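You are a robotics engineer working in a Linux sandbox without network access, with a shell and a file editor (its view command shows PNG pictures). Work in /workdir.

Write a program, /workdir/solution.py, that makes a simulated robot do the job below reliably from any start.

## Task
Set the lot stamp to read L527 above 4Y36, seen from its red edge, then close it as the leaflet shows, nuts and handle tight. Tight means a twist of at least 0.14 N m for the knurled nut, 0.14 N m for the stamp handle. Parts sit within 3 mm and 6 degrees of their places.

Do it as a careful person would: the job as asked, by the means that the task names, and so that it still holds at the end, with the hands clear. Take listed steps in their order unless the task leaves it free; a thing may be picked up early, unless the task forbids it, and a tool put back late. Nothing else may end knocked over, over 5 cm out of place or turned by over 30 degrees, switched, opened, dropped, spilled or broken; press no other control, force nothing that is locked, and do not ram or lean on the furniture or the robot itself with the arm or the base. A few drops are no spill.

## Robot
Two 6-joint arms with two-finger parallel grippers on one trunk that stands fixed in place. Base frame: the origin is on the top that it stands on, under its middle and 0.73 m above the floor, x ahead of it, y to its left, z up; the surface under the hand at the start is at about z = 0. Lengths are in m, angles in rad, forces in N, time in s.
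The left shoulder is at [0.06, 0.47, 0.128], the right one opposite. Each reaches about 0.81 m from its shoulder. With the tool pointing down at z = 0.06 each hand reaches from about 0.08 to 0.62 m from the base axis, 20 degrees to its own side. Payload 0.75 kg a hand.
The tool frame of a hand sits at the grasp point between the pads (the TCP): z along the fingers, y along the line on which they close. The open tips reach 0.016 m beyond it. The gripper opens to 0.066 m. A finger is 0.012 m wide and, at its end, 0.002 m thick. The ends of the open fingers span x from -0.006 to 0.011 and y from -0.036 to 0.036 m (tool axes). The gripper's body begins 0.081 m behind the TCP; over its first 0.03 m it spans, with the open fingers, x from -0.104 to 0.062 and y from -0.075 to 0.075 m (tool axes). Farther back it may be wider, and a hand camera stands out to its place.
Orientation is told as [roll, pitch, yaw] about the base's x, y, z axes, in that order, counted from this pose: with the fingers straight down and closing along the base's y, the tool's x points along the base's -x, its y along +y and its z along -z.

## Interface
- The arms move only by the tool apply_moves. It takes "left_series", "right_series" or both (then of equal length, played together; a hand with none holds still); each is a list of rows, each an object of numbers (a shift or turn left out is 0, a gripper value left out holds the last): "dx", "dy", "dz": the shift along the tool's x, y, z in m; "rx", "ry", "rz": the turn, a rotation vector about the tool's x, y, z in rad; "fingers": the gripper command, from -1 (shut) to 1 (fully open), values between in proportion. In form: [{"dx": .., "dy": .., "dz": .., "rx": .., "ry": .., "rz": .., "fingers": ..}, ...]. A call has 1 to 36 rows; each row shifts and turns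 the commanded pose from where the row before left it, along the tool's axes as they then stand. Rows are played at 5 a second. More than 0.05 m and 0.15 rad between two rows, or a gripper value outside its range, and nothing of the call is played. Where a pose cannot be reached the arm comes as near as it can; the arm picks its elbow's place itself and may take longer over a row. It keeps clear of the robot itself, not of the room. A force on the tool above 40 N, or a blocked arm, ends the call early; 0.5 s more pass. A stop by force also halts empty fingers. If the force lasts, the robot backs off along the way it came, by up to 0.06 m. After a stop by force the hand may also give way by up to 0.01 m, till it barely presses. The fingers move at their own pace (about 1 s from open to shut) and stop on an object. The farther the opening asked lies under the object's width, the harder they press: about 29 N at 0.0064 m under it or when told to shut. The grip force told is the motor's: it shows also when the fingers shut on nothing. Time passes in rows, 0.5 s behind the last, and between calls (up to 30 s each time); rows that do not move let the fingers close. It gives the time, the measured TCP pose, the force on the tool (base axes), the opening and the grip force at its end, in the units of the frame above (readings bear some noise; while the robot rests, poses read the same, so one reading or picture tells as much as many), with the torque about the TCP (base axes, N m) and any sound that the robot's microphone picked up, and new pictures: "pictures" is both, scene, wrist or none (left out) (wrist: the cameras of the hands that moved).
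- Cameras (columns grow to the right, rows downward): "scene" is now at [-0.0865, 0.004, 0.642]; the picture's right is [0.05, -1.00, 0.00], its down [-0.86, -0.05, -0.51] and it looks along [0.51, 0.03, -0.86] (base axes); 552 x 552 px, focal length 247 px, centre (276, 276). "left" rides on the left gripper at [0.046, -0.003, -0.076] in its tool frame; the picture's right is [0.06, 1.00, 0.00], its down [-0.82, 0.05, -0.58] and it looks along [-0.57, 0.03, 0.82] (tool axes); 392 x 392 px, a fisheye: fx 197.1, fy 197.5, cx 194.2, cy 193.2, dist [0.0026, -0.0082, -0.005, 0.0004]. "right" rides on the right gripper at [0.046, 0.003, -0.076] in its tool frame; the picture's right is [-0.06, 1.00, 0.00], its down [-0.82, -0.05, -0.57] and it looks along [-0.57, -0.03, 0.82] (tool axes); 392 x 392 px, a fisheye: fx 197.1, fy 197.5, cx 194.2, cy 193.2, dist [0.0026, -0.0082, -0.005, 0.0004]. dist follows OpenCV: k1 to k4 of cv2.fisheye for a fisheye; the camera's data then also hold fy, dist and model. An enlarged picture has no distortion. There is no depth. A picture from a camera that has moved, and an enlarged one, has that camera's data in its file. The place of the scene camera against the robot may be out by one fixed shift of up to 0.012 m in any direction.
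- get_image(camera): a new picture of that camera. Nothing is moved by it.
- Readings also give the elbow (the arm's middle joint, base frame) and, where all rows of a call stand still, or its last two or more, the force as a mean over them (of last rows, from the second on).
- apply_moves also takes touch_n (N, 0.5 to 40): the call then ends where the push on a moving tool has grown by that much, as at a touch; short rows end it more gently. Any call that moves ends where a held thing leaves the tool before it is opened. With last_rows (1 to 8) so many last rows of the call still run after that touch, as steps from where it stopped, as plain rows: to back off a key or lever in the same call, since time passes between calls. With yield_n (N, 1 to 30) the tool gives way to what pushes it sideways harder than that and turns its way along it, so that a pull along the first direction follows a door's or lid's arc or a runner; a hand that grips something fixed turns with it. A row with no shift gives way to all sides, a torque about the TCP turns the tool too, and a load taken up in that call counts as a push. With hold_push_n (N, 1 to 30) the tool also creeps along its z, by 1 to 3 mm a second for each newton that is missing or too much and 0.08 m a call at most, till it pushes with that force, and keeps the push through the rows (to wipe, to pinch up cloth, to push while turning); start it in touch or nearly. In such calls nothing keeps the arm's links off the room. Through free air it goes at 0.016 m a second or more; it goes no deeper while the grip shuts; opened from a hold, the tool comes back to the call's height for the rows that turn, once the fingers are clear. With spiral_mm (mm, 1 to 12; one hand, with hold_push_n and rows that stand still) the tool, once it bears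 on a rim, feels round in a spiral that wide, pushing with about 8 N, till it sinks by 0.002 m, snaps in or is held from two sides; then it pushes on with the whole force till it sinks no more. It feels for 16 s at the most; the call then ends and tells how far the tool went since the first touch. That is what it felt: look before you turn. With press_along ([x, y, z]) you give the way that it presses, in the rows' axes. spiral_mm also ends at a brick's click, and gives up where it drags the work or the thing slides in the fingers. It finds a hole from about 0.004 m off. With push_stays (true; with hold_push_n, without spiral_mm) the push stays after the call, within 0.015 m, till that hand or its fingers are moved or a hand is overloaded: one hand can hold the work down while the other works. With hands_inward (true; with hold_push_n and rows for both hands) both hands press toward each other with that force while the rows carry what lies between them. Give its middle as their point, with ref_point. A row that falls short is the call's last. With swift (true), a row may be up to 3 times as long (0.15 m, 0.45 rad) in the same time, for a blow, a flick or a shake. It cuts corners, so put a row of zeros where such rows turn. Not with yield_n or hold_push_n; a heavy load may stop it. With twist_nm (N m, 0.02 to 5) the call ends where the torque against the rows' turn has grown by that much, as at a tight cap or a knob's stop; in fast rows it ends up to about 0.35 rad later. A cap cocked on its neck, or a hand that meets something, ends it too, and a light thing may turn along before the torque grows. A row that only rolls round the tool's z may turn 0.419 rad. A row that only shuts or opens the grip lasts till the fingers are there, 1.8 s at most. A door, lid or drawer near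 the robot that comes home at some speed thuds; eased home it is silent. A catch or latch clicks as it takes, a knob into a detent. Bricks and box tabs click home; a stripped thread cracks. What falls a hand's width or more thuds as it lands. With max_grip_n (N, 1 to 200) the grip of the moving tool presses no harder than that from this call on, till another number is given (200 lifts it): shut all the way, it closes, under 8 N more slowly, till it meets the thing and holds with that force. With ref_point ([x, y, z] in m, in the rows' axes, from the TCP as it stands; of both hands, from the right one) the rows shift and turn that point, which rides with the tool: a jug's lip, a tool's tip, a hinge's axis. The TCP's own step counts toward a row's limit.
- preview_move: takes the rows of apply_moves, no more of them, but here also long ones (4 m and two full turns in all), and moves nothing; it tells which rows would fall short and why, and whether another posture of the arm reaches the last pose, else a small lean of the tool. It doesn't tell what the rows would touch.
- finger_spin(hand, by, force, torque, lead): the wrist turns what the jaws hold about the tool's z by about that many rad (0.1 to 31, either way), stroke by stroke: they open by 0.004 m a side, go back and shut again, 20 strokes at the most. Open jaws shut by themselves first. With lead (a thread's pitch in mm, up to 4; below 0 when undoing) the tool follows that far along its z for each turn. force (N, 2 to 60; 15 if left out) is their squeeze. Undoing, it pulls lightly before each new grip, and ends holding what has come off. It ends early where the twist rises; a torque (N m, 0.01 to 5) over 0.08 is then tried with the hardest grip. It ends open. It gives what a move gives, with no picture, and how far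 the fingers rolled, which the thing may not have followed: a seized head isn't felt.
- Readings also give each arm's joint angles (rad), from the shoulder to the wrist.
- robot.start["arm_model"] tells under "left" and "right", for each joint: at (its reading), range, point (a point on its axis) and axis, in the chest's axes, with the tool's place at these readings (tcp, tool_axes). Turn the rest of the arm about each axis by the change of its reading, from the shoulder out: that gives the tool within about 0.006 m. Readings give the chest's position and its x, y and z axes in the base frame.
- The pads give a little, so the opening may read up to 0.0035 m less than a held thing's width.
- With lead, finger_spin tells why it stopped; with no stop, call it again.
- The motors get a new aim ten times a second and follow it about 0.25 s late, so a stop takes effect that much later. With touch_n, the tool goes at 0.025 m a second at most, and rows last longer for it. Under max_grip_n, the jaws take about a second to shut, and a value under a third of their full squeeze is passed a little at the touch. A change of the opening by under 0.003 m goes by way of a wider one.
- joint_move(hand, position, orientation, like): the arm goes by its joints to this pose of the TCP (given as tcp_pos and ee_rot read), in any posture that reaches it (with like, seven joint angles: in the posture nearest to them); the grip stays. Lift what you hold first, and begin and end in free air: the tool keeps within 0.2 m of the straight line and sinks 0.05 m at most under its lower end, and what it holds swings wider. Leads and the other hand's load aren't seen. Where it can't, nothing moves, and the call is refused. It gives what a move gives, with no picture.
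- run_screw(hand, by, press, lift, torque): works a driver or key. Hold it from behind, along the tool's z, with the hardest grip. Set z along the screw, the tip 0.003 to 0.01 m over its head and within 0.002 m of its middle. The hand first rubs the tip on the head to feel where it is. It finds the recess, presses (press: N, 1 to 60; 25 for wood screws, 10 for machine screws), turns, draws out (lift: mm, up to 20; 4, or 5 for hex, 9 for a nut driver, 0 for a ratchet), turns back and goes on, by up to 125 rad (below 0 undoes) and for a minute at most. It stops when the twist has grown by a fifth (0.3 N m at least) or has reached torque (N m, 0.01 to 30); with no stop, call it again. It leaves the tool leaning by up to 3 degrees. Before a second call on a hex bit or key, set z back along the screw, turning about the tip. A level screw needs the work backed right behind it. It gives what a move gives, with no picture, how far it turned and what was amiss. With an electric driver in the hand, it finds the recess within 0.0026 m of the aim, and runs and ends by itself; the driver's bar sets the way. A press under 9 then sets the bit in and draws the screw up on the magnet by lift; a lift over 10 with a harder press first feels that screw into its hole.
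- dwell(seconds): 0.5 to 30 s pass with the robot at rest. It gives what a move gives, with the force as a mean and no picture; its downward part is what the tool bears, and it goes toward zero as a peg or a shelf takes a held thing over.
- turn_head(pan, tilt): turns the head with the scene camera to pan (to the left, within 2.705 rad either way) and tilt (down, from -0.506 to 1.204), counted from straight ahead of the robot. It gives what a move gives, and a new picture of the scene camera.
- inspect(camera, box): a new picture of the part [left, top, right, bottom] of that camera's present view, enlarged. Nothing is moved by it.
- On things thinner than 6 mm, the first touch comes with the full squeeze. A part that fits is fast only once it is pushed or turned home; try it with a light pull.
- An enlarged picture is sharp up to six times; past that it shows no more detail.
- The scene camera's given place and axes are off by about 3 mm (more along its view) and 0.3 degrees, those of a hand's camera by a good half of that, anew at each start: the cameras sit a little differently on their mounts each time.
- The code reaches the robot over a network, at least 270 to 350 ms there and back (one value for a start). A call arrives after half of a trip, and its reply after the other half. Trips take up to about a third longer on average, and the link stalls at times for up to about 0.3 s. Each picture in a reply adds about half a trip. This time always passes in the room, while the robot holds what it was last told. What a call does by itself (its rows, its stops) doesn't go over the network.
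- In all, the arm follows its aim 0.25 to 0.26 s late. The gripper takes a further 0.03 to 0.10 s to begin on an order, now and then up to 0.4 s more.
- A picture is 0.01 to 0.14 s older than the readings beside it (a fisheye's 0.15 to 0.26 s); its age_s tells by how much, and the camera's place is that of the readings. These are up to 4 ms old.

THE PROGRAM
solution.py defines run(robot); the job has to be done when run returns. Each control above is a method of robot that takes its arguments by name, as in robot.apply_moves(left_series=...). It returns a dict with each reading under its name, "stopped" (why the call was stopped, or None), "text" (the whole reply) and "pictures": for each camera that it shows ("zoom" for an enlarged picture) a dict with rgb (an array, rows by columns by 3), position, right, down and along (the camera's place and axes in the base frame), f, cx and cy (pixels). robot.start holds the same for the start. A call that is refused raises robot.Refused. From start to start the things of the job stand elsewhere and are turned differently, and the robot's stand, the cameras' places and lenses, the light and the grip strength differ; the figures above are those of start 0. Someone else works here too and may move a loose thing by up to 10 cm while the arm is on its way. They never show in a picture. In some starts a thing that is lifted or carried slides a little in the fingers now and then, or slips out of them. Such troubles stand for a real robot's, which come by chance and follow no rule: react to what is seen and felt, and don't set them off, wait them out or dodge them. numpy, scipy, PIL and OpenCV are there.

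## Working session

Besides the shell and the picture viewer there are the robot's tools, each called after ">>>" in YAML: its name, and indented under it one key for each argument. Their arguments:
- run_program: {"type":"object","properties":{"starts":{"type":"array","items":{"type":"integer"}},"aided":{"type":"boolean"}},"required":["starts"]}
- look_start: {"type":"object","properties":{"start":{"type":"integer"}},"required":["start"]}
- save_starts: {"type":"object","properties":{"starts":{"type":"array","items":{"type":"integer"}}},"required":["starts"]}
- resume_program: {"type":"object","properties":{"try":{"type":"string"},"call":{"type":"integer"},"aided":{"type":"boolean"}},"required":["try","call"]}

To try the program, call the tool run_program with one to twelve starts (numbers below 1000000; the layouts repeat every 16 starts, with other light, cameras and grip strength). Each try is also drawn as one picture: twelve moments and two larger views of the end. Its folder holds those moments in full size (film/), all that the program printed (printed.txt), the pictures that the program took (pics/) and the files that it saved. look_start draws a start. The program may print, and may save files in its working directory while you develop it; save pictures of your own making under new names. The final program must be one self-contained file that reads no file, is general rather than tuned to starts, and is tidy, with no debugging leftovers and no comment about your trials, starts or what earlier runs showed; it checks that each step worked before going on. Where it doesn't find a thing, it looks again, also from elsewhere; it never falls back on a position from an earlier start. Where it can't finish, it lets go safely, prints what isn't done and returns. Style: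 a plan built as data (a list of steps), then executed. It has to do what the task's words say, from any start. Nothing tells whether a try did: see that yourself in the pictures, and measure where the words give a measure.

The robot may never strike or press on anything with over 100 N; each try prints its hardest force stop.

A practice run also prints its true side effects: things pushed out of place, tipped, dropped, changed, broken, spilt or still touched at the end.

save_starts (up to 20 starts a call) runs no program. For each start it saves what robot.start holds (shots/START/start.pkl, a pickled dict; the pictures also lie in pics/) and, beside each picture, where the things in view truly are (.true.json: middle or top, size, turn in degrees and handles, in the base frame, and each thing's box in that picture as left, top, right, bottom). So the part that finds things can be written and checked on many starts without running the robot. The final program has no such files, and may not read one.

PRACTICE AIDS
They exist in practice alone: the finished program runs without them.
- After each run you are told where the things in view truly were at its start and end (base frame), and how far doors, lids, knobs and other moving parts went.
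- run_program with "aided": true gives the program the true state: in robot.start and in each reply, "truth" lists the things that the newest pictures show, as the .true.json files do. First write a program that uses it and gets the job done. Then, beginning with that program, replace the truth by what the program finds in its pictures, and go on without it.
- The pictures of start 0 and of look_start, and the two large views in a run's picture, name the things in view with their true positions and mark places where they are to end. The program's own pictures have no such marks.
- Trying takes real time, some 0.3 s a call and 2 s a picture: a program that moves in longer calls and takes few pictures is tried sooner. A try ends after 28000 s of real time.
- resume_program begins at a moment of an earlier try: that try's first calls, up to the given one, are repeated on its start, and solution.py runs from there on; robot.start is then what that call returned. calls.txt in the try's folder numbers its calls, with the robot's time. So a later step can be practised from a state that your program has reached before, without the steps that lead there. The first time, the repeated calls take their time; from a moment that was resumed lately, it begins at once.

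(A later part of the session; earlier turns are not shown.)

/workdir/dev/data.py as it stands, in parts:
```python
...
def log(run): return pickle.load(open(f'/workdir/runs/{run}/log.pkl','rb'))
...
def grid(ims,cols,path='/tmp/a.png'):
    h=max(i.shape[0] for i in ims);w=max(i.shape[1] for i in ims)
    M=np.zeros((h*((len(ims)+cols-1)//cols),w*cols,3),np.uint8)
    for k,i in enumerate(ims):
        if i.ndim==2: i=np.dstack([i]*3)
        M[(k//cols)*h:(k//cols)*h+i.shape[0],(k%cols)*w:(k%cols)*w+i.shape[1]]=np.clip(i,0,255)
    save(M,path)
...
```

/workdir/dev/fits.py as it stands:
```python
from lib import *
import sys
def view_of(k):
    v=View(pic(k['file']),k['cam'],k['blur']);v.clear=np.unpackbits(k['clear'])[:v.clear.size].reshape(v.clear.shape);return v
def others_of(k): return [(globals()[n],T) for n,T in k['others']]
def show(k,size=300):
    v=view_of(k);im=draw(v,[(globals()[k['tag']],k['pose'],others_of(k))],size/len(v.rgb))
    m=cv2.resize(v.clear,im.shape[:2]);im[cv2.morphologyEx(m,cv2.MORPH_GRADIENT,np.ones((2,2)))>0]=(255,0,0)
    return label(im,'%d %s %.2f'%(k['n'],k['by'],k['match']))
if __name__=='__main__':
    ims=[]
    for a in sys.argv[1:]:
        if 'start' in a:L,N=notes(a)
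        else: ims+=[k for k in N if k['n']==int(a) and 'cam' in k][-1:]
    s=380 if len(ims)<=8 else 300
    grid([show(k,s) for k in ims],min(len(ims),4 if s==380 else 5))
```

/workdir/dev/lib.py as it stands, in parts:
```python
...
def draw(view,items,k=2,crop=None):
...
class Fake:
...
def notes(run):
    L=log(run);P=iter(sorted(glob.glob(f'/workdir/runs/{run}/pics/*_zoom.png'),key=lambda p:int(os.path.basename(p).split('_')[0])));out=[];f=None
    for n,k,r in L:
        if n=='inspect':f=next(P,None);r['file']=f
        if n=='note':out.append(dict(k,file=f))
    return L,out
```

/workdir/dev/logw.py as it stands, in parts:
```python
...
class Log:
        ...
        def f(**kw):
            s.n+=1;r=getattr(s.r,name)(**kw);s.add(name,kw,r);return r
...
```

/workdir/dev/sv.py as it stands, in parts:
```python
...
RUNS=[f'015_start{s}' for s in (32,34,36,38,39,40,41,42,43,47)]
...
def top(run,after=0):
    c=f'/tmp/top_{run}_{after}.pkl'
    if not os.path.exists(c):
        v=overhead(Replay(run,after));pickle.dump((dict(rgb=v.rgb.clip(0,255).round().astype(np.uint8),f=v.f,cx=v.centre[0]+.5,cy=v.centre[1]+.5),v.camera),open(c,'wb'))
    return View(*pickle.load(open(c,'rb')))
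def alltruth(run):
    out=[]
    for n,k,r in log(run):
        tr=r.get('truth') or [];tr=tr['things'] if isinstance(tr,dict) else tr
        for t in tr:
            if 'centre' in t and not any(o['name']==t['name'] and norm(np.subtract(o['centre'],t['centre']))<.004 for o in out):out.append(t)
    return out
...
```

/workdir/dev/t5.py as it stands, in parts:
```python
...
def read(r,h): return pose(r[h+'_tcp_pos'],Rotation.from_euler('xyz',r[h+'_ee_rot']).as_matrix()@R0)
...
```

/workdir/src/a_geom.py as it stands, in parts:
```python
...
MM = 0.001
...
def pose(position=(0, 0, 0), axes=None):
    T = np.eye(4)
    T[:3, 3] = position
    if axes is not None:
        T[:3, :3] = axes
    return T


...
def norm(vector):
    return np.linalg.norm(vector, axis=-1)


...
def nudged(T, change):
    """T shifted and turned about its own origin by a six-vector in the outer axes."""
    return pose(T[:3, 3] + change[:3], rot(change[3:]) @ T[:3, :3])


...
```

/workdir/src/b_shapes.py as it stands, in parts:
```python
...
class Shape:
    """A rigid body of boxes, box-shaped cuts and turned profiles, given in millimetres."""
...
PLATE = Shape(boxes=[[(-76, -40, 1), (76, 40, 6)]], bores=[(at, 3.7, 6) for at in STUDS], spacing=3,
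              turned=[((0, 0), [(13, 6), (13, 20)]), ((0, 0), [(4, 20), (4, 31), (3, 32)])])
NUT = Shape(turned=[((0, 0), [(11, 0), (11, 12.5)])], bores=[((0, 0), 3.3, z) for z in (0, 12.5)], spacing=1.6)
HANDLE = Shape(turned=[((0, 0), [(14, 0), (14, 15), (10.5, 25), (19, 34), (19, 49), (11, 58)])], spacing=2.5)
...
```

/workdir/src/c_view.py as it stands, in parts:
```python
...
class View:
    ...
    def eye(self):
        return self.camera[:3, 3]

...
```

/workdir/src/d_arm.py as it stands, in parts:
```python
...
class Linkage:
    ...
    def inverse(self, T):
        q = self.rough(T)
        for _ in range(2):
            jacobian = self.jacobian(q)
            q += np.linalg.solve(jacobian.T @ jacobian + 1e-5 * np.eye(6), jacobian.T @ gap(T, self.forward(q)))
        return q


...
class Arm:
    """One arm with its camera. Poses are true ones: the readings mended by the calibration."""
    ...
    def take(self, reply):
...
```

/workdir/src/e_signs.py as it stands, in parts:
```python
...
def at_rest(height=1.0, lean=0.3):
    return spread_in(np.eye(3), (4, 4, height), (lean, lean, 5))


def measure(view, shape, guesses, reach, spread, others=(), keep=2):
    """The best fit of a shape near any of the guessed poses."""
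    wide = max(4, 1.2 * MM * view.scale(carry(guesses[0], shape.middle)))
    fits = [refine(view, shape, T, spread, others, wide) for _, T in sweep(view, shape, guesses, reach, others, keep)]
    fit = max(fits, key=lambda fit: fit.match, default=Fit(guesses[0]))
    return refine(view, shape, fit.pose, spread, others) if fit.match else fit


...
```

```bash
cd /workdir; sed 's/\["right joints.*//' runs/014_start8/out.txt | grep -v "examine NUT\|examine HANDLE" | sed -n '86,200p' | sed "s/\[('fra', 0.024, \([-0-9.]*\), 0), ('bac', 0.045, [0-9.]*, \([0-9]\))/F\1 \2/" | cut -c1-170 | grep -v "^    grip" | head -70
```

```text
== again
the right arm stopped: stopped in row 27 (right hand): the torque grew by the amount asked; the commanded pose is now the measured one
    turn 216 t1248 q5 -0.961 lag 0.000 [196.23 -83.07  41.29] o19.2 [-0.3, -1.3, -0.4] M -0.17 F-65.0 0, ('d n', 0.042, -119.0, 0), ('d n', 0.041, -107.0, 0)] ['stopped i
    probe 217 t1250 q5 -0.829 lag 0.023 [196.15 -82.96  41.19] o19.6 [-4.5, -17.3, 10.1] M 0.1 F-65.0 0, ('d n', 0.042, -126.0, 0), ('d n', 0.041, -107.0, 0)] []
    probe 218 t1252 q5 -0.693 lag 0.017 [196.2  -83.12  41.  ] o19.6 [-4.9, -17.5, 10.3] M 0.11 F-65.0 0, ('d n', 0.042, -133.0, 0), ('d n', 0.041, -107.0, 0)] []
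    probe 219 t1254 q5 -0.563 lag 0.023 [196.16 -82.99  40.91] o19.6 [-5.6, -17.4, 10.1] M 0.17 F-65.0 0, ('d n', 0.042, -140.0, 0), ('d n', 0.041, -107.0, 0)] []
    probe 220 t1256 q5 -0.436 lag 0.024 [196.07 -82.99  40.89] o19.6 [-5.7, -14.1, 9.6] M 0.16 F-65.0 0, ('d n', 0.041, -147.0, 0), ('d n', 0.041, -107.0, 0)] []
    probe 221 t1257 q5 -0.309 lag 0.024 [196.01 -82.84  40.79] o19.6 [-4.6, -16.0, 9.4] M 0.21 F-65.0 0, ('d n', 0.041, -154.0, 0), ('d n', 0.041, -107.0, 0)] []
    probe 222 t1259 q5 -0.189 lag 0.029 [195.77 -82.93  40.79] o19.6 [-4.7, -16.4, 9.9] M 0.24 F-65.0 0, ('d n', 0.041, -161.0, 0), ('d n', 0.041, -107.0, 0)] []
    probe 223 t1261 q5 -0.068 lag 0.027 [195.81 -82.76  40.69] o19.6 [-4.0, -16.0, 9.7] M 0.24 F-65.0 0, ('d n', 0.041, -167.0, 0), ('d n', 0.041, -107.0, 0)] []
    probe 224 t1263 q5 0.051 lag 0.028 [196.04 -82.35  40.59] o19.6 [-4.5, -15.9, 9.7] M 0.29 F-65.0 0, ('d n', 0.041, -173.0, 0), ('d n', 0.041, -107.0, 0)] []
== again
the right arm stopped: stopped in row 7 (right hand): the torque grew by the amount asked; the commanded pose is now the measured one
    turn 234 t1282 q5 -1.007 lag 0.000 [144.66  30.27  41.49] o19.2 [0.2, 3.5, 1.8] M -0.2 F-65.0 0, ('d n', 0.041, -173.0, 0), ('d n', 0.041, -107.0, 0)] ['stopped in ro
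    probe 235 t1284 q5 -0.897 lag 0.039 [144.48  30.38  41.28] o19.9 [-2.6, -10.7, 7.8] M 0.38 F-65.0 0, ('d n', 0.041, -173.0, 0), ('d n', 0.041, -107.0, 0)] []
== handle
    t1303 open 36.0 F [ 0.9 -0.2 -6.1] M [ 0.09 -0.28 -0.01] z 76.1 [] []
  [247 t1310] examine_held HANDLE m0.56 n100 [-0.72 -0.04 0.40 | -0.02 0.69 0.00]
   grip [1.16 0.58 -0.40 | -0.50 0.49 0.02]
  [248 t1310] examine PLATE m0.75 n214 [-1.29 2.75 -0.85 | -0.16 -0.44 -1.67]
  [249 t1310] start PLATE m0.71 n211 [-0.03 0.17 -0.24 | 0.01 0.01 -0.06]
G [171.55 -26.23  47.76]
   aligned 7 [-0.03 -0.24 14.85 | 0.01 0.10 0.05]
   down [-0.36 0.03 6.06 | 0.07 0.10 0.01]
    down 258 t1323 q5 -0.112 lag 0.017 [171.54 -25.47  94.43] o36.0 [2.0, 2.3, 4.8] M 0.03 [('han', 0.083, 83.0, 0)] []
   seat 259 [-0.16 0.33 5.84 | 0.18 0.08 -0.05]
    seat 259 t1324 q5 -0.112 lag 0.023 [171.74 -25.25  94.22] o36.0 [0.5, 2.6, 13.1] M 0.0 [('han', 0.083, 83.0, 0)] []
rolls [-2.6  2.6]
    turn 267 t1350 q5 2.649 lag 0.019 [171.23 -25.75  94.53] o36.0 [4.2, 10.9, 1.6] M 0.05 F-65.0 0, ('han', 0.082, 146.0, 0)] []
pull 1.568544796651694
    pull 268 t1351 q5 2.649 lag 0.018 [170.5  -28.38  96.05] o36.0 [-1.4, -6.9, -11.3] M 0.0 [('han', 0.084, 146.0, 1)] []
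    turn 278 t1378 q5 2.646 lag 0.019 [170.53 -30.32  93.55] o36.0 [4.0, 6.8, -3.3] M 0.02 F-66.0 0, ('han', 0.081, -153.0, 0)] []
pull 0.37140782164635233
    pull 279 t1380 q5 2.651 lag 0.010 [169.76 -32.85  93.88] o36.0 [-0.1, -2.3, -9.5] M -0.01 [('han', 0.081, -153.0, 0)] []
    turn 288 t1407 q5 2.639 lag 0.026 [169.33 -32.13  91.96] o36.0 [3.5, 10.8, -1.0] M 0.05 F-66.0 0, ('han', 0.08, -90.0, 0)] []
    turn 296 t1434 q5 2.647 lag 0.014 [169.08 -32.43  91.77] o36.0 [4.5, 9.5, 1.5] M 0.04 F-66.0 0, ('han', 0.079, -28.0, 0)] []
the right arm stopped: stopped in row 33 (right hand): the torque grew by the amount asked; the commanded pose is now the measured one
    turn 305 t1460 q5 1.616 lag 0.000 [168.21 -31.65  91.27] o36.0 [0.4, 6.1, 4.7] M -0.23 F-66.0 0, ('han', 0.078, 93.0, 0)] ['stopped in row 33 (right hand): the torque
done 3.9666719590387696
    probe 306 t1462 q5 1.714 lag 0.038 [168.1  -31.48  91.04] o36.0 [-0.7, 0.5, 17.2] M 0.31 F-66.0 0, ('han', 0.078, 88.0, 0)] []
```

```bash
cd /workdir/dev; cat > t23.py <<'E'
from lib import *
L=log('011_start8');A=Arm(Fake(L),'left');last=None
for n,k,r in L:
    if n=='apply_moves' and 'left_series' in k:
        for row in k['left_series']:
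            A.command=A.command@nudged(np.eye(4),np.array([row.get(a,0) for a in ("dx", "dy", "dz", "rx", "ry", "rz")]))
        q0=A.q;A.take(r)
        if 121<=r['n']<=146:print(r['n'],'%.1f'%r['time'],len(k['left_series']),'moved',((A.q-q0)*1e3).round(1),'lead',((A.links.inverse(A.command)-A.q)*1e3).round(1))
E
python3 t23.py
```

```text
122 282.3 6 moved [ -4.3  20.4  52.    3.5 -70.3  -4. ] lead [ -6.7   8.5   3.4  14.1   2.  -10.9]
123 283.5 2 moved [-4.5  6.8 -0.6  9.4  0.8 -9.2] lead [-3.6  3.1  7.4  7.6 -4.4 -4.1]
124 284.7 2 moved [ 0.6 -6.7  0.3 -3.2 -2.2 -0.5] lead [  0.8 -33.1   9.1   5.9  -5.5   3.1]
125 285.7 1 moved [-0.7 -2.5  5.   0.9 -6.7  6.1] lead [ -1.5 -11.1  -4.2  10.2   8.3  -3.9]
126 286.8 1 moved [-0.1 -0.9  0.5  4.8  6.5 -1.5] lead [ -2.1 -12.7   0.3   7.3  -0.5  -7.6]
127 287.8 1 moved [-0.1 -0.6  1.1 -0.2 -1.5 -0. ] lead [ -2.1 -13.   -0.3   5.3  -3.9  -8.6]
128 288.8 1 moved [-0.3  0.6 -2.1  0.   1.5 -0.3] lead [ -1.9 -14.2   2.9   5.   -7.5  -9.2]
129 289.9 1 moved [ 0.4 -0.9  0.3 -0.3 -1.4 -9.5] lead [ -2.6 -12.7   0.5   7.1  -5.6  -0.9]
130 290.9 1 moved [ -0.9   0.5  -0.3   1.7 -10.8  -0.4] lead [ -1.3 -14.1   1.1   2.6   4.5   5. ]
131 291.9 1 moved [ 0.3 -0.5  1.  -1.2 -0.2  6.7] lead [ -2.5 -13.1  -0.2   4.8  10.7  -0.4]
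132 292.9 1 moved [-0.8  0.3  1.2  0.8  1.5 -1. ] lead [ -1.4 -13.9  -0.4   5.   11.7  -0.6]
133 294.7 5 moved [ -1.3   5.5  10.8   0.6 -14.4  -3.5] lead [-0.8  9.6  8.2  5.2 -2.7  1.9]
134 295.9 2 moved [ 2.  -0.5 -6.6 -9.4 21.6  9.8] lead [  3.  -13.1 -12.6   4.7   8.2   0.5]
135 297.1 2 moved [ -0.2  -1.2 -13.7   0.8   9.6  -0.6] lead [  4.9 -12.4  -3.3   5.   -3.7  -1. ]
136 298.1 1 moved [ 1.   1.4 -3.6  5.5  1.9 -9.5] lead [ -0.2 -15.    3.1   7.6   4.    1.5]
137 299.1 1 moved [-0.7  0.2 -0.4  1.4  6.1  5.9] lead [  1.5 -13.9   0.    4.7   3.5   1.6]
138 300.1 1 moved [ 0.1  0.2 -1.   0.   0.8  0. ] lead [  0.8 -13.8   0.5   6.1  -2.7  -2.6]
139 301.2 1 moved [ 0.2 -1.3  1.7 -0.5 -2.3  0.4] lead [  0.6 -12.4  -2.1   6.6  -1.   -3.2]
140 302.2 1 moved [-0.  -0.4 -0.6  0.   1.  -0. ] lead [  0.9 -13.2   0.2   6.1  -4.   -3.3]
141 303.2 1 moved [ 0.1  0.1 -1.1  0.   1.1  0. ] lead [  0.8 -13.7   0.7   6.1  -5.3  -3.6]
142 304.2 1 moved [  0.    0.1   2.    1.6 -12.8   0.6] lead [  0.8 -13.8  -2.4   4.5   7.6  -4.4]
143 305.2 1 moved [-0.1 -0.4  1.   0.2  0.4 -0.1] lead [  0.9 -13.3  -1.4   2.9  11.7  -4.6]
144 307.0 5 moved [  1.6   8.5   9.3  -5.7 -14.4   4.4] lead [-0.8  6.4  8.9 11.  -3.6 -6.3]
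145 308.2 2 moved [  3.1 -13.    4.7  -2.    8.7  -1.4] lead [  1.  -27.6 -12.2   2.8   7.7  -3.9]
146 309.4 2 moved [-0.2 -0.8 -0.6 -3.5  0.2  0.9] lead [ -3.6  16.7 -14.6   5.9   5.1  -2.7]
```

```bash
cd /workdir/dev; python3 - <<'E'
s=open('lib.py').read()
s=s.replace("""L=log(run);P=iter(sorted(glob.glob(f'/workdir/runs/{run}/pics/*_zoom.png'),key=lambda p:int(os.path.basename(p).split('_')[0])));out=[];f=None""",
"""L=log(run);P=sorted(glob.glob(f'/workdir/runs/{run}/pics/*_zoom.png'),key=lambda p:int(os.path.basename(p).split('_')[0]));out=[];f=None
    P=iter(P[max(0,len(P)-sum(n=='inspect' for n,_,_ in L)):])""")
open('lib.py','w').write(s)
E
ls ../runs/014_start8/pics | wc -l; ls ../runs/014_start8/pics | tail -3; ls ../runs/011_start8/pics | tail -2; grep -n "NUT\|HANDLE\|PLATE" ../runs/011_start8/out.txt | cut -c1-110;  grep -c "" ../runs/014_start8/calls.txt; grep "examine" ../runs/014_start8/out.txt | cut -c1-100 | head -24
```

```text
90
720_zoom.png
728_zoom.json
728_zoom.png
470_zoom.json
470_zoom.png
172:  [348 t630] examine PLATE m0.79 n236 [-6.08 -3.09 3.05 | 0.23 4.12 1.36]
173:  [350 t632] examine PLATE m0.75 n225 [-0.20 0.19 0.36 | 0.06 0.08 -0.01]
176:  [357 t648] examine_held PLATE m0.74 n172 [-0.03 -0.75 0.52 | -6.80 0.40 2.08]
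184:  [366 t662] examine PLATE m0.68 n210 [0.71 -0.13 2.34 | -1.74 -0.55 0.05]
186:  [368 t668] examine NUT m0.59 n91 [-4.70 -2.78 -1.72 | -0.12 0.04 0.40]
187:  [370 t671] examine NUT m0.64 n91 [-0.24 0.14 -0.32 | 0.01 -0.06 0.03]
190:  [375 t682] examine_held NUT m0.67 n51 [-0.29 0.90 0.30 | -0.57 0.45 -0.01]
192:  [376 t682] examine PLATE m0.83 n205 [0.69 0.54 -0.37 | -0.05 0.45 -0.24]
205:  [389 t817] examine NUT m0.07 n60 [-6.75 4.04 0.08 | 0.00 0.00 -0.02]
208:  [391 t826] examine NUT m0.63 n90 [-3.96 -3.15 -1.94 | -0.09 0.02 0.16]
209:  [393 t828] examine NUT m0.59 n91 [-0.15 -0.11 -0.20 | 0.00 0.04 -0.02]
212:  [399 t839] examine_held NUT m0.57 n58 [0.79 1.43 -0.65 | 2.25 -1.66 0.07]
214:  [400 t839] examine PLATE m0.39 n178 [-2.24 -4.85 0.02 | -0.45 1.62 -0.20]
227:  [415 t905] examine NUT m0.50 n86 [-3.55 -2.46 1.75 | -0.12 -0.12 1.26]
229:  [417 t913] examine HANDLE m0.53 n108 [-6.02 -3.14 -0.49 | -0.02 -0.03 -0.19]
230:  [419 t916] examine HANDLE m0.07 n124 [2.34 6.49 0.29 | -0.07 0.04 -0.02]
676
  [2 t664] examine PLATE m0.68 n220 [0.80 0.19 1.56 | -2.02 -0.43 0.65]
  [4 t670] examine NUT m0.61 n91 [-0.36 0.04 -0.33 | -0.04 0.07 -0.00]
  [6 t672] examine NUT m0.63 n91 [0.21 0.09 -0.10 | -0.02 -0.08 0.02]
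  [13 t685] examine_held NUT m0.61 n56 [0.63 1.15 -1.61 | 2.36 -1.60 0.06]
  [14 t685] examine PLATE m0.92 n141 [-0.83 0.00 1.09 | 1.97 -1.75 -0.17]
  [35 t714] examine NUT m0.58 n91 [0.08 1.16 0.21 | -0.00 0.03 -0.00]
  [43 t744] examine NUT m0.56 n91 [-0.35 -1.57 0.06 | 0.19 0.08 -0.00]
  [52 t775] examine NUT m0.58 n91 [-0.84 -0.54 -0.09 | -0.08 0.08 -0.00]
  [60 t803] examine NUT m0.59 n91 [-0.25 -0.03 -0.02 | 0.02 0.11 0.00]
  [67 t832] examine NUT m0.57 n91 [0.69 0.50 0.41 | -0.00 0.15 -0.00]
  [76 t863] examine NUT m0.61 n91 [0.22 0.54 0.14 | 0.08 0.10 -0.00]
  [85 t893] examine NUT m0.60 n90 [0.60 0.30 0.22 | 0.02 0.12 -0.00]
  [95 t922] examine NUT m0.60 n91 [-0.02 -0.13 -0.93 | -0.02 0.00 -0.01]
  [97 t924] examine NUT m0.57 n91 [-0.07 -0.02 -0.06 | 0.01 -0.00 -0.00]
  [104 t938] examine_held NUT m0.64 n54 [-0.08 1.80 -1.28 | 3.03 -0.33 -0.02]
  [105 t938] examine PLATE m0.75 n181 [2.57 0.22 -0.79 | 0.73 1.18 0.01]
  [127 t967] examine NUT m0.64 n91 [-0.33 -0.23 1.28 | 0.06 0.06 -0.01]
  [136 t995] examine NUT m0.65 n91 [-0.75 0.07 1.33 | 0.15 0.20 -0.01]
  [145 t1022] examine NUT m0.62 n91 [0.26 0.54 1.06 | 0.18 0.23 -0.01]
  [153 t1049] examine NUT m0.62 n91 [-0.14 0.81 1.20 | 0.08 0.30 0.02]
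  [161 t1074] examine NUT m0.65 n91 [0.68 0.77 1.03 | 0.02 0.26 0.02]
  [169 t1100] examine NUT m0.64 n91 [0.53 0.52 1.18 | 0.06 0.14 0.01]
  [177 t1123] examine NUT m0.61 n91 [-0.63 -0.54 1.33 | 0.05 0.20 0.01]
  [183 t1146] examine NUT m0.62 n91 [0.19 0.34 1.04 | 0.01 0.20 0.02]
```

```bash
cd /workdir/dev; cat > t24.py <<'E'
from fits import *
L,N=notes('014_start8');print(sum(n=='inspect' for n,_,_ in L))
K={k['n']:k for k in N if 'cam' in k}
ims=[]
for n in (6,35,177):
    k=K[n];v=view_of(k);ims.append(draw(v,[(NUT,k['pose'])],1.6))
for n in (2,14,248):
    k=K[n];v=view_of(k);ims.append(draw(v,[(PLATE,k['pose'],others_of(k))],1.6))
grid(ims,3)
E
python3 t24.py
```

```text
44
```

View /tmp/a.png

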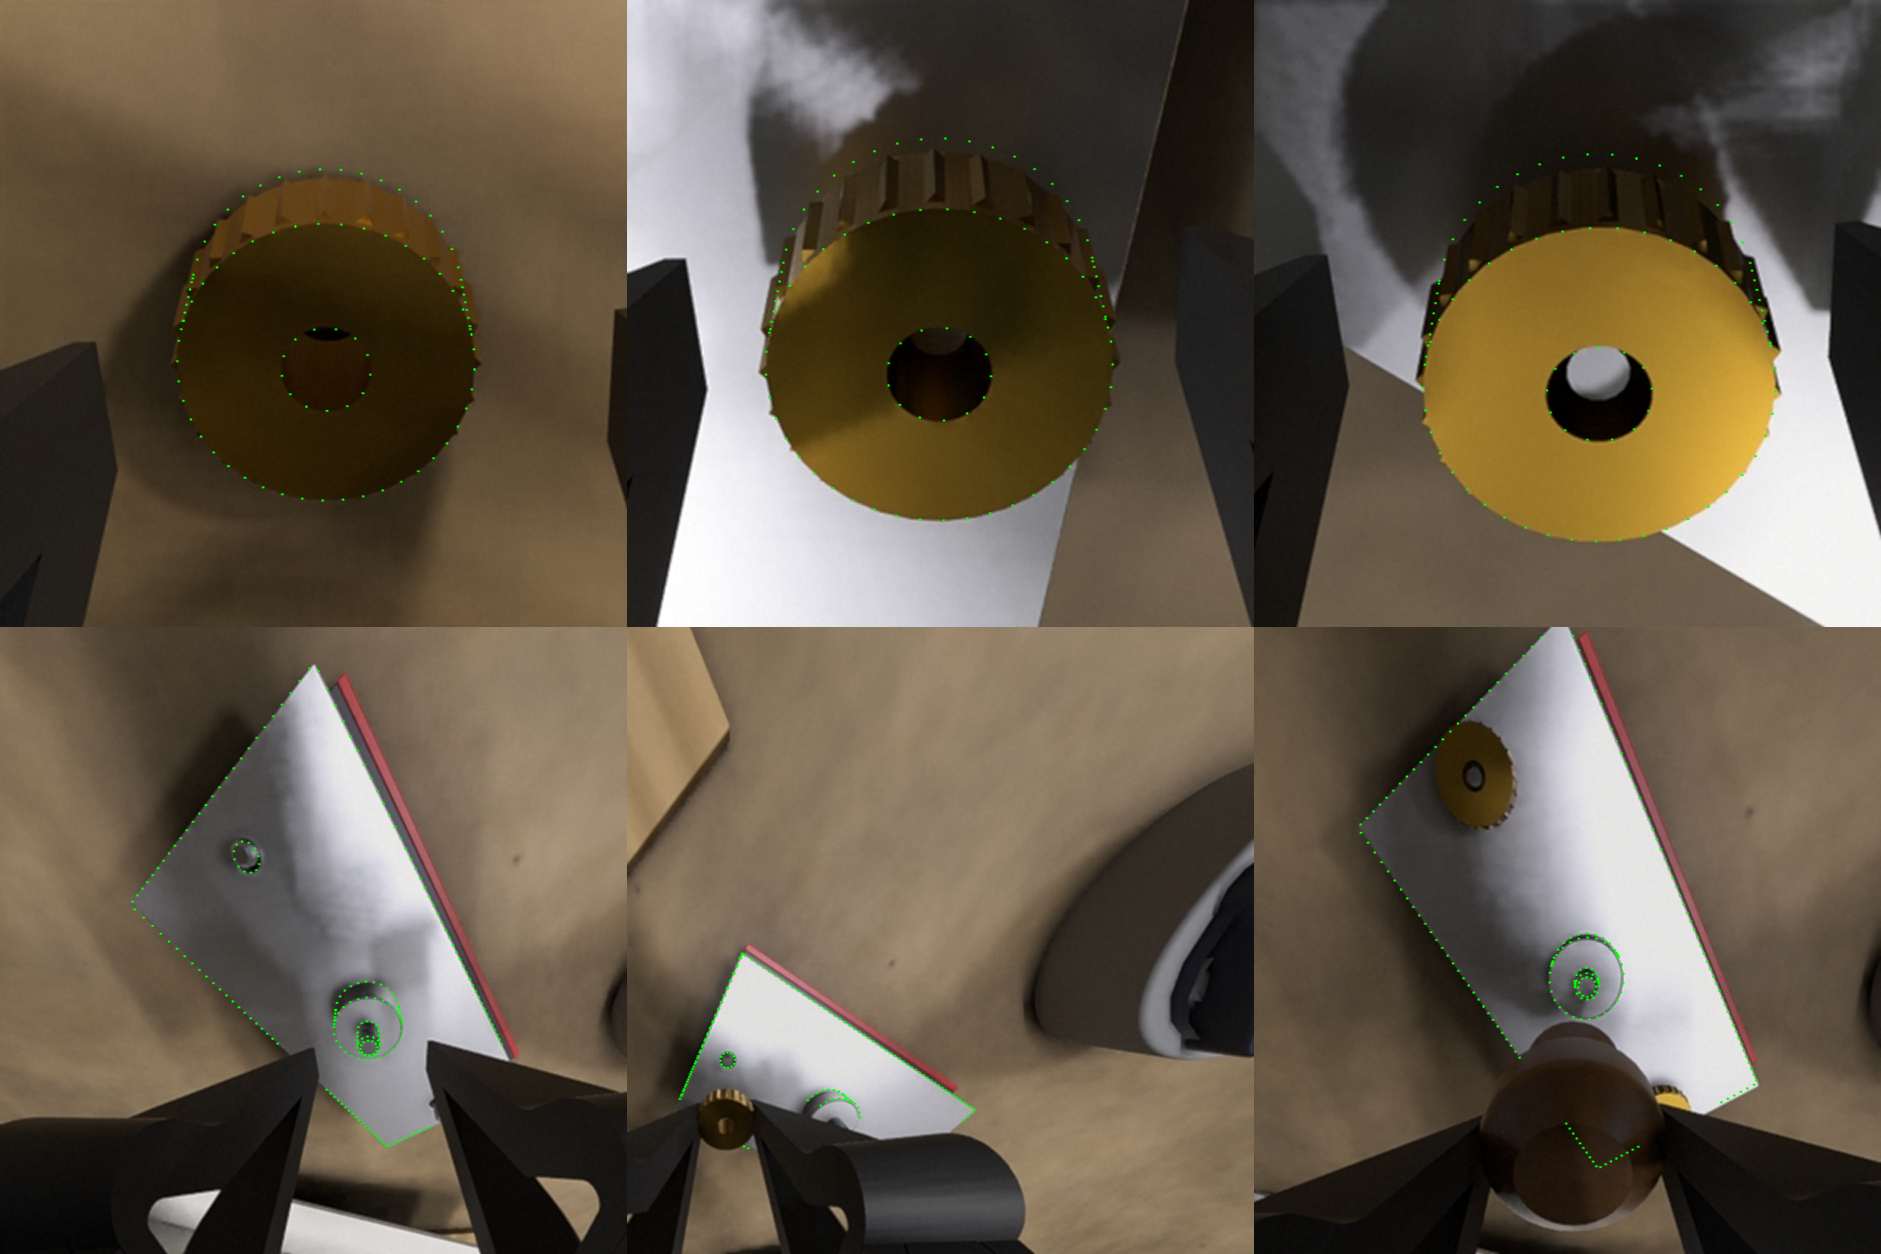

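```bash
cd /workdir/dev; cat > t25.py <<'E'
from fits import *
L,N=notes('014_start8')
K={k['n']:k for k in N if 'cam' in k}
def truez(n,T,name):
    best=None
    for _,_,r in L:
        if r.get('n',-1)>=n:
            tr=r.get('truth') or [];tr=tr['things'] if isinstance(tr,dict) else tr
            c=[t for t in tr if name in t['name'] and 'centre' in t and norm(np.array(t['centre'][:2])-T[:2,3])<.015]
            if c:return c[0]['foot_top_z']
ns=[n for n,k in K.items() if k['tag']=='NUT' and k['by']=='examine'];V={n:view_of(K[n]) for n in K}
tz=np.array([truez(n,K[n]['pose'],'nut') for n in ns]);print(ns);print(tz.T/MM)
for r,z0,b in ((11,3,3.3),(10.8,3,3.3),(10.8,2.5,3.3),(10.8,3.5,3.3),(10.8,3,3.25),(10.9,3,3.3)):
    S=Shape(turned=[((0,0),[(r,z0),(r,13)])],bores=[((0,0),b,13)],spacing=1.6)
    F=[measure(V[n],S,[K[n]['pose']],.002,at_rest(5,.2)) for n in ns]
    print(r,z0,b,'m%.3f'%np.mean([f.match for f in F]),((np.array([f.pose[2,3] for f in F])-tz[:,0])/MM).round(1))
ns=[n for n,k in K.items() if k['tag']=='HANDLE' and k['by']=='examine'];tz=np.array([truez(n,K[n]['pose'],'handle') for n in ns]);print(ns,tz.T/MM)
F=[measure(V[n],HANDLE,[K[n]['pose']],.002,at_rest(5,.2)) for n in ns];print([round(f.match,2) for f in F],((np.array([f.pose[2,3] for f in F])-tz[:,0])/MM).round(1))
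from sv import top
ims=[draw(V[n],[(HANDLE,f.pose)],1.4) for n,f in list(zip(ns,F))[:3]]
v=top('015_start32');ims+=[draw(v,[],7,(np.array(p),40)) for p in ([.412,-.382,.015],[.399,-.474,.015])]
ims.append(cv2.resize(v.rgb[160:480,980:1300],None,fx=1.75,fy=1.75))
grid(ims,3)
E
python3 t25.py
```

```text
[4, 6, 35, 43, 52, 60, 67, 76, 85, 95, 97, 127, 136, 145, 153, 161, 169, 177, 183, 189, 197, 209, 213, 228, 232]
[[ 8.  8. 41. 40. 39. 39. 38. 37. 36.  8.  8. 41. 40. 40. 39. 38. 38. 37. 37. 36. 35. 35. 35. 35. 35.]
 [21. 21. 54. 53. 52. 52. 51. 50. 49. 21. 21. 54. 53. 53. 52. 51. 51. 50. 50. 49. 48. 48. 48. 48. 48.]]
11 3 3.3 m0.709 [-2.3 -2.3 -0.7 -0.8 -0.6 -1.4 -0.8 -1.  -0.6 -2.8 -2.9  0.2  0.7 -0.2  0.4  0.6  0.   0.6 -0.3  0.3  0.6 -0.6 -0.2  0.1  0.3]
10.8 3 3.3 m0.698 [-0.2 -0.6  0.7  0.6  0.8 -0.   0.6  0.4  0.8 -0.6 -1.2  1.6  2.1  1.3  1.8  2.   1.5  2.   1.   1.7  1.9  1.3  1.1  2.   1.7]
10.8 2.5 3.3 m0.646 [-0.5 -0.8  0.7  0.7  0.8 -0.1  0.5  0.4  0.6 -0.8 -1.4  1.6  2.1  1.3  1.8  2.   1.5  2.1  1.1  1.8  2.   1.1  1.1  1.9  1.7]
10.8 3.5 3.3 m0.689 [-0.  -0.4  0.9  0.7  0.9  0.2  0.8  0.7  0.9 -0.4 -1.   1.8  2.3  1.4  2.   2.1  1.6  2.2  1.2  1.9  2.2  1.4  1.4  2.1  1.9]
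10.8 3 3.25 m0.706 [-0.2 -0.6  0.8  0.7  0.8  0.   0.6  0.5  0.8 -0.6 -1.1  1.6  2.1  1.3  1.9  2.   1.5  2.   1.1  1.7  1.9  1.3  1.1  2.1  1.7]
10.9 3 3.3 m0.712 [-1.2 -1.4 -0.  -0.1  0.1 -0.7 -0.1 -0.2  0.1 -1.7 -2.   0.9  1.4  0.5  1.1  1.3  0.7  1.3  0.4  1.   1.3  0.4  0.4  1.1  1. ]
[239, 241, 262, 272, 283, 292, 300] [[  8.   8.  54.  53.  52.  51.  50.]
 [ 66.  66. 112. 111. 110. 109. 108.]]
[np.float64(0.52), np.float64(0.56), np.float64(0.55), np.float64(0.51), np.float64(0.51), np.float64(0.55), np.float64(0.52)] [-3.1 -3.2 -0.3 -0.5 -0.6 -0.6 -0.5]
```

View /tmp/a.png

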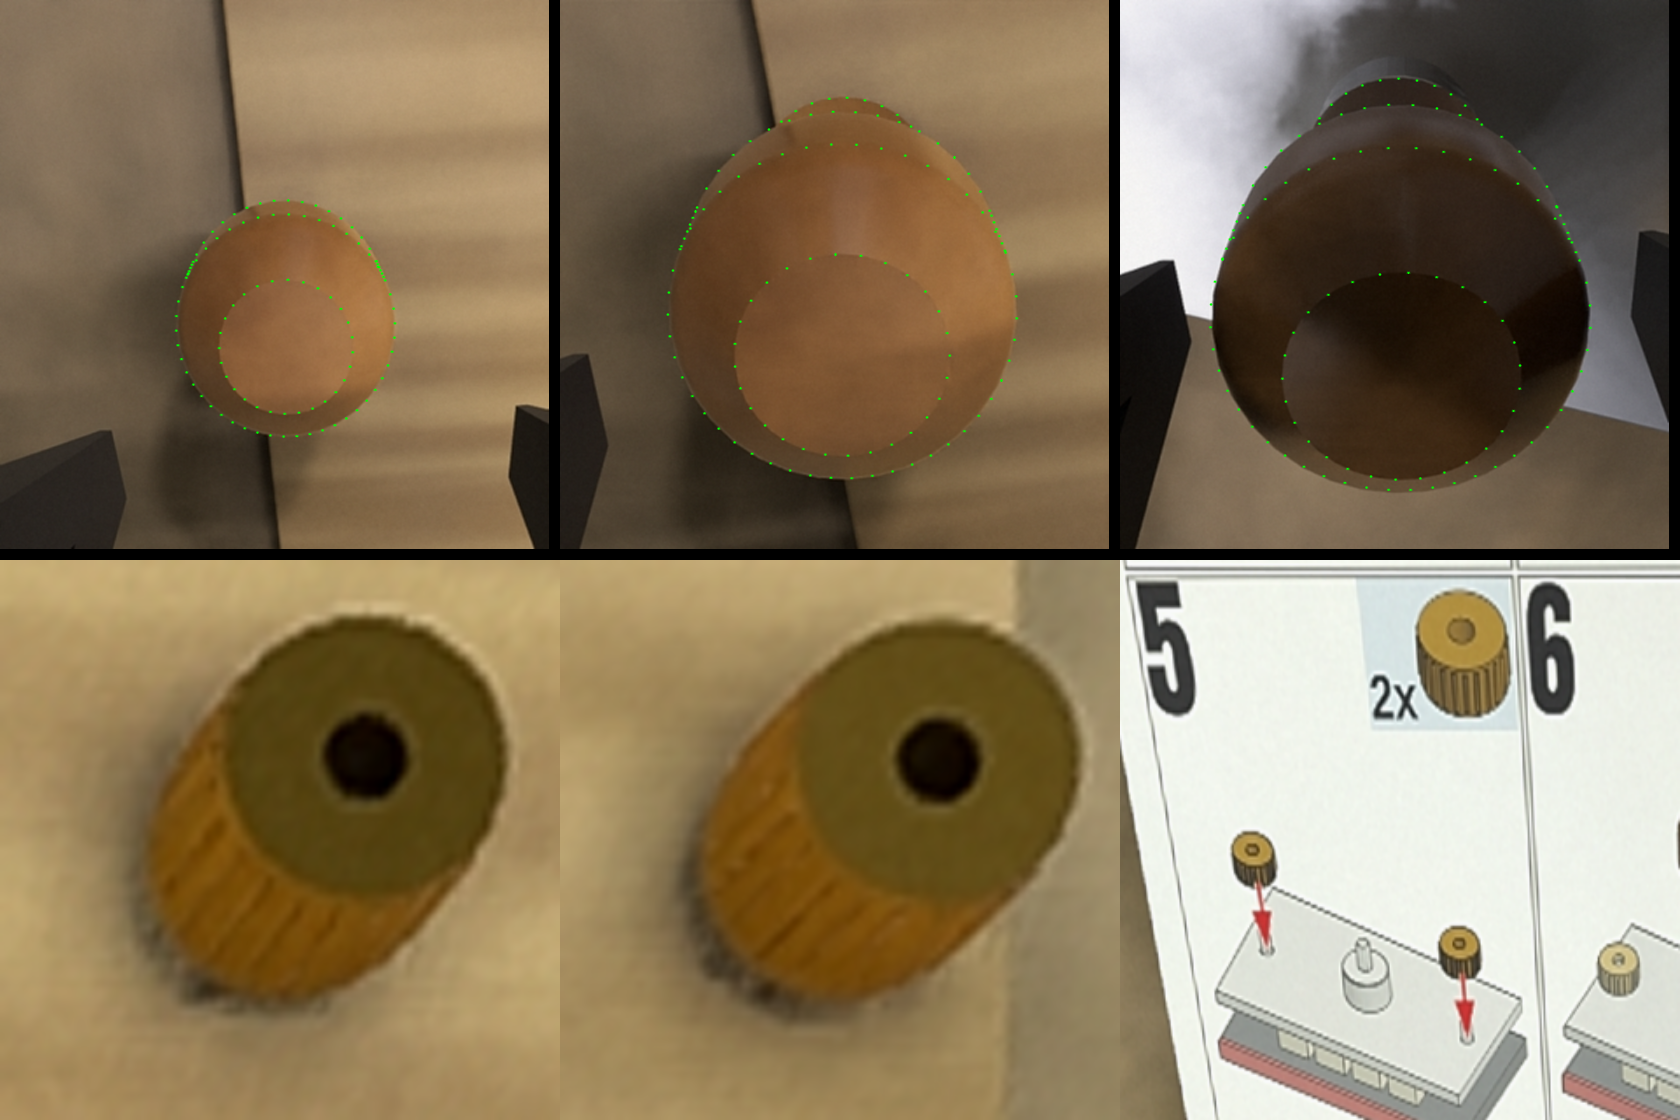

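```bash
cd /workdir/dev; cat > t26.py <<'E'
from fits import *
from sv import *
L,N=notes('014_start8')
K={k['n']:k for k in N if 'cam' in k and k['tag']=='NUT'};V={n:view_of(K[n]) for n in K}
H=[(top(r),[pose([*t['centre'][:2],t['foot_top_z'][0]]) for t in alltruth(r) if 'nut' in t['name']]) for r in RUNS[:7]]
for prof in ([(11,0),(11,12.5)],[(11,3),(11,13)],[(10,0),(11,13)],[(9.6,0),(11,13)],[(10.3,0),(11,13)],[(10,0),(11,3),(11,13)],[(10,0),(11,10),(11,13)]):
    S=Shape(turned=[((0,0),prof)],bores=[((0,0),3.3,z) for z in (0,13)],spacing=1.6)
    F=[measure(V[n],S,[K[n]['pose']],.002,at_rest(5,.2)) for n in K]
    G=[measure(v,S,[T],.02,at_rest(3,.2)) for v,Ts in H for T in Ts]
    print(prof,'m%.3f %.3f'%(np.mean([f.match for f in F]),np.mean([f.match for f in G])))
E
python3 t26.py
```

```text
[(11, 0), (11, 12.5)] m0.538 0.578
[(11, 3), (11, 13)] m0.700 0.656
[(10, 0), (11, 13)] m0.654 0.570
[(9.6, 0), (11, 13)] m0.611 0.544
[(10.3, 0), (11, 13)] m0.636 0.583
[(10, 0), (11, 3), (11, 13)] m0.695 0.657
[(10, 0), (11, 10), (11, 13)] m0.582 0.543
```

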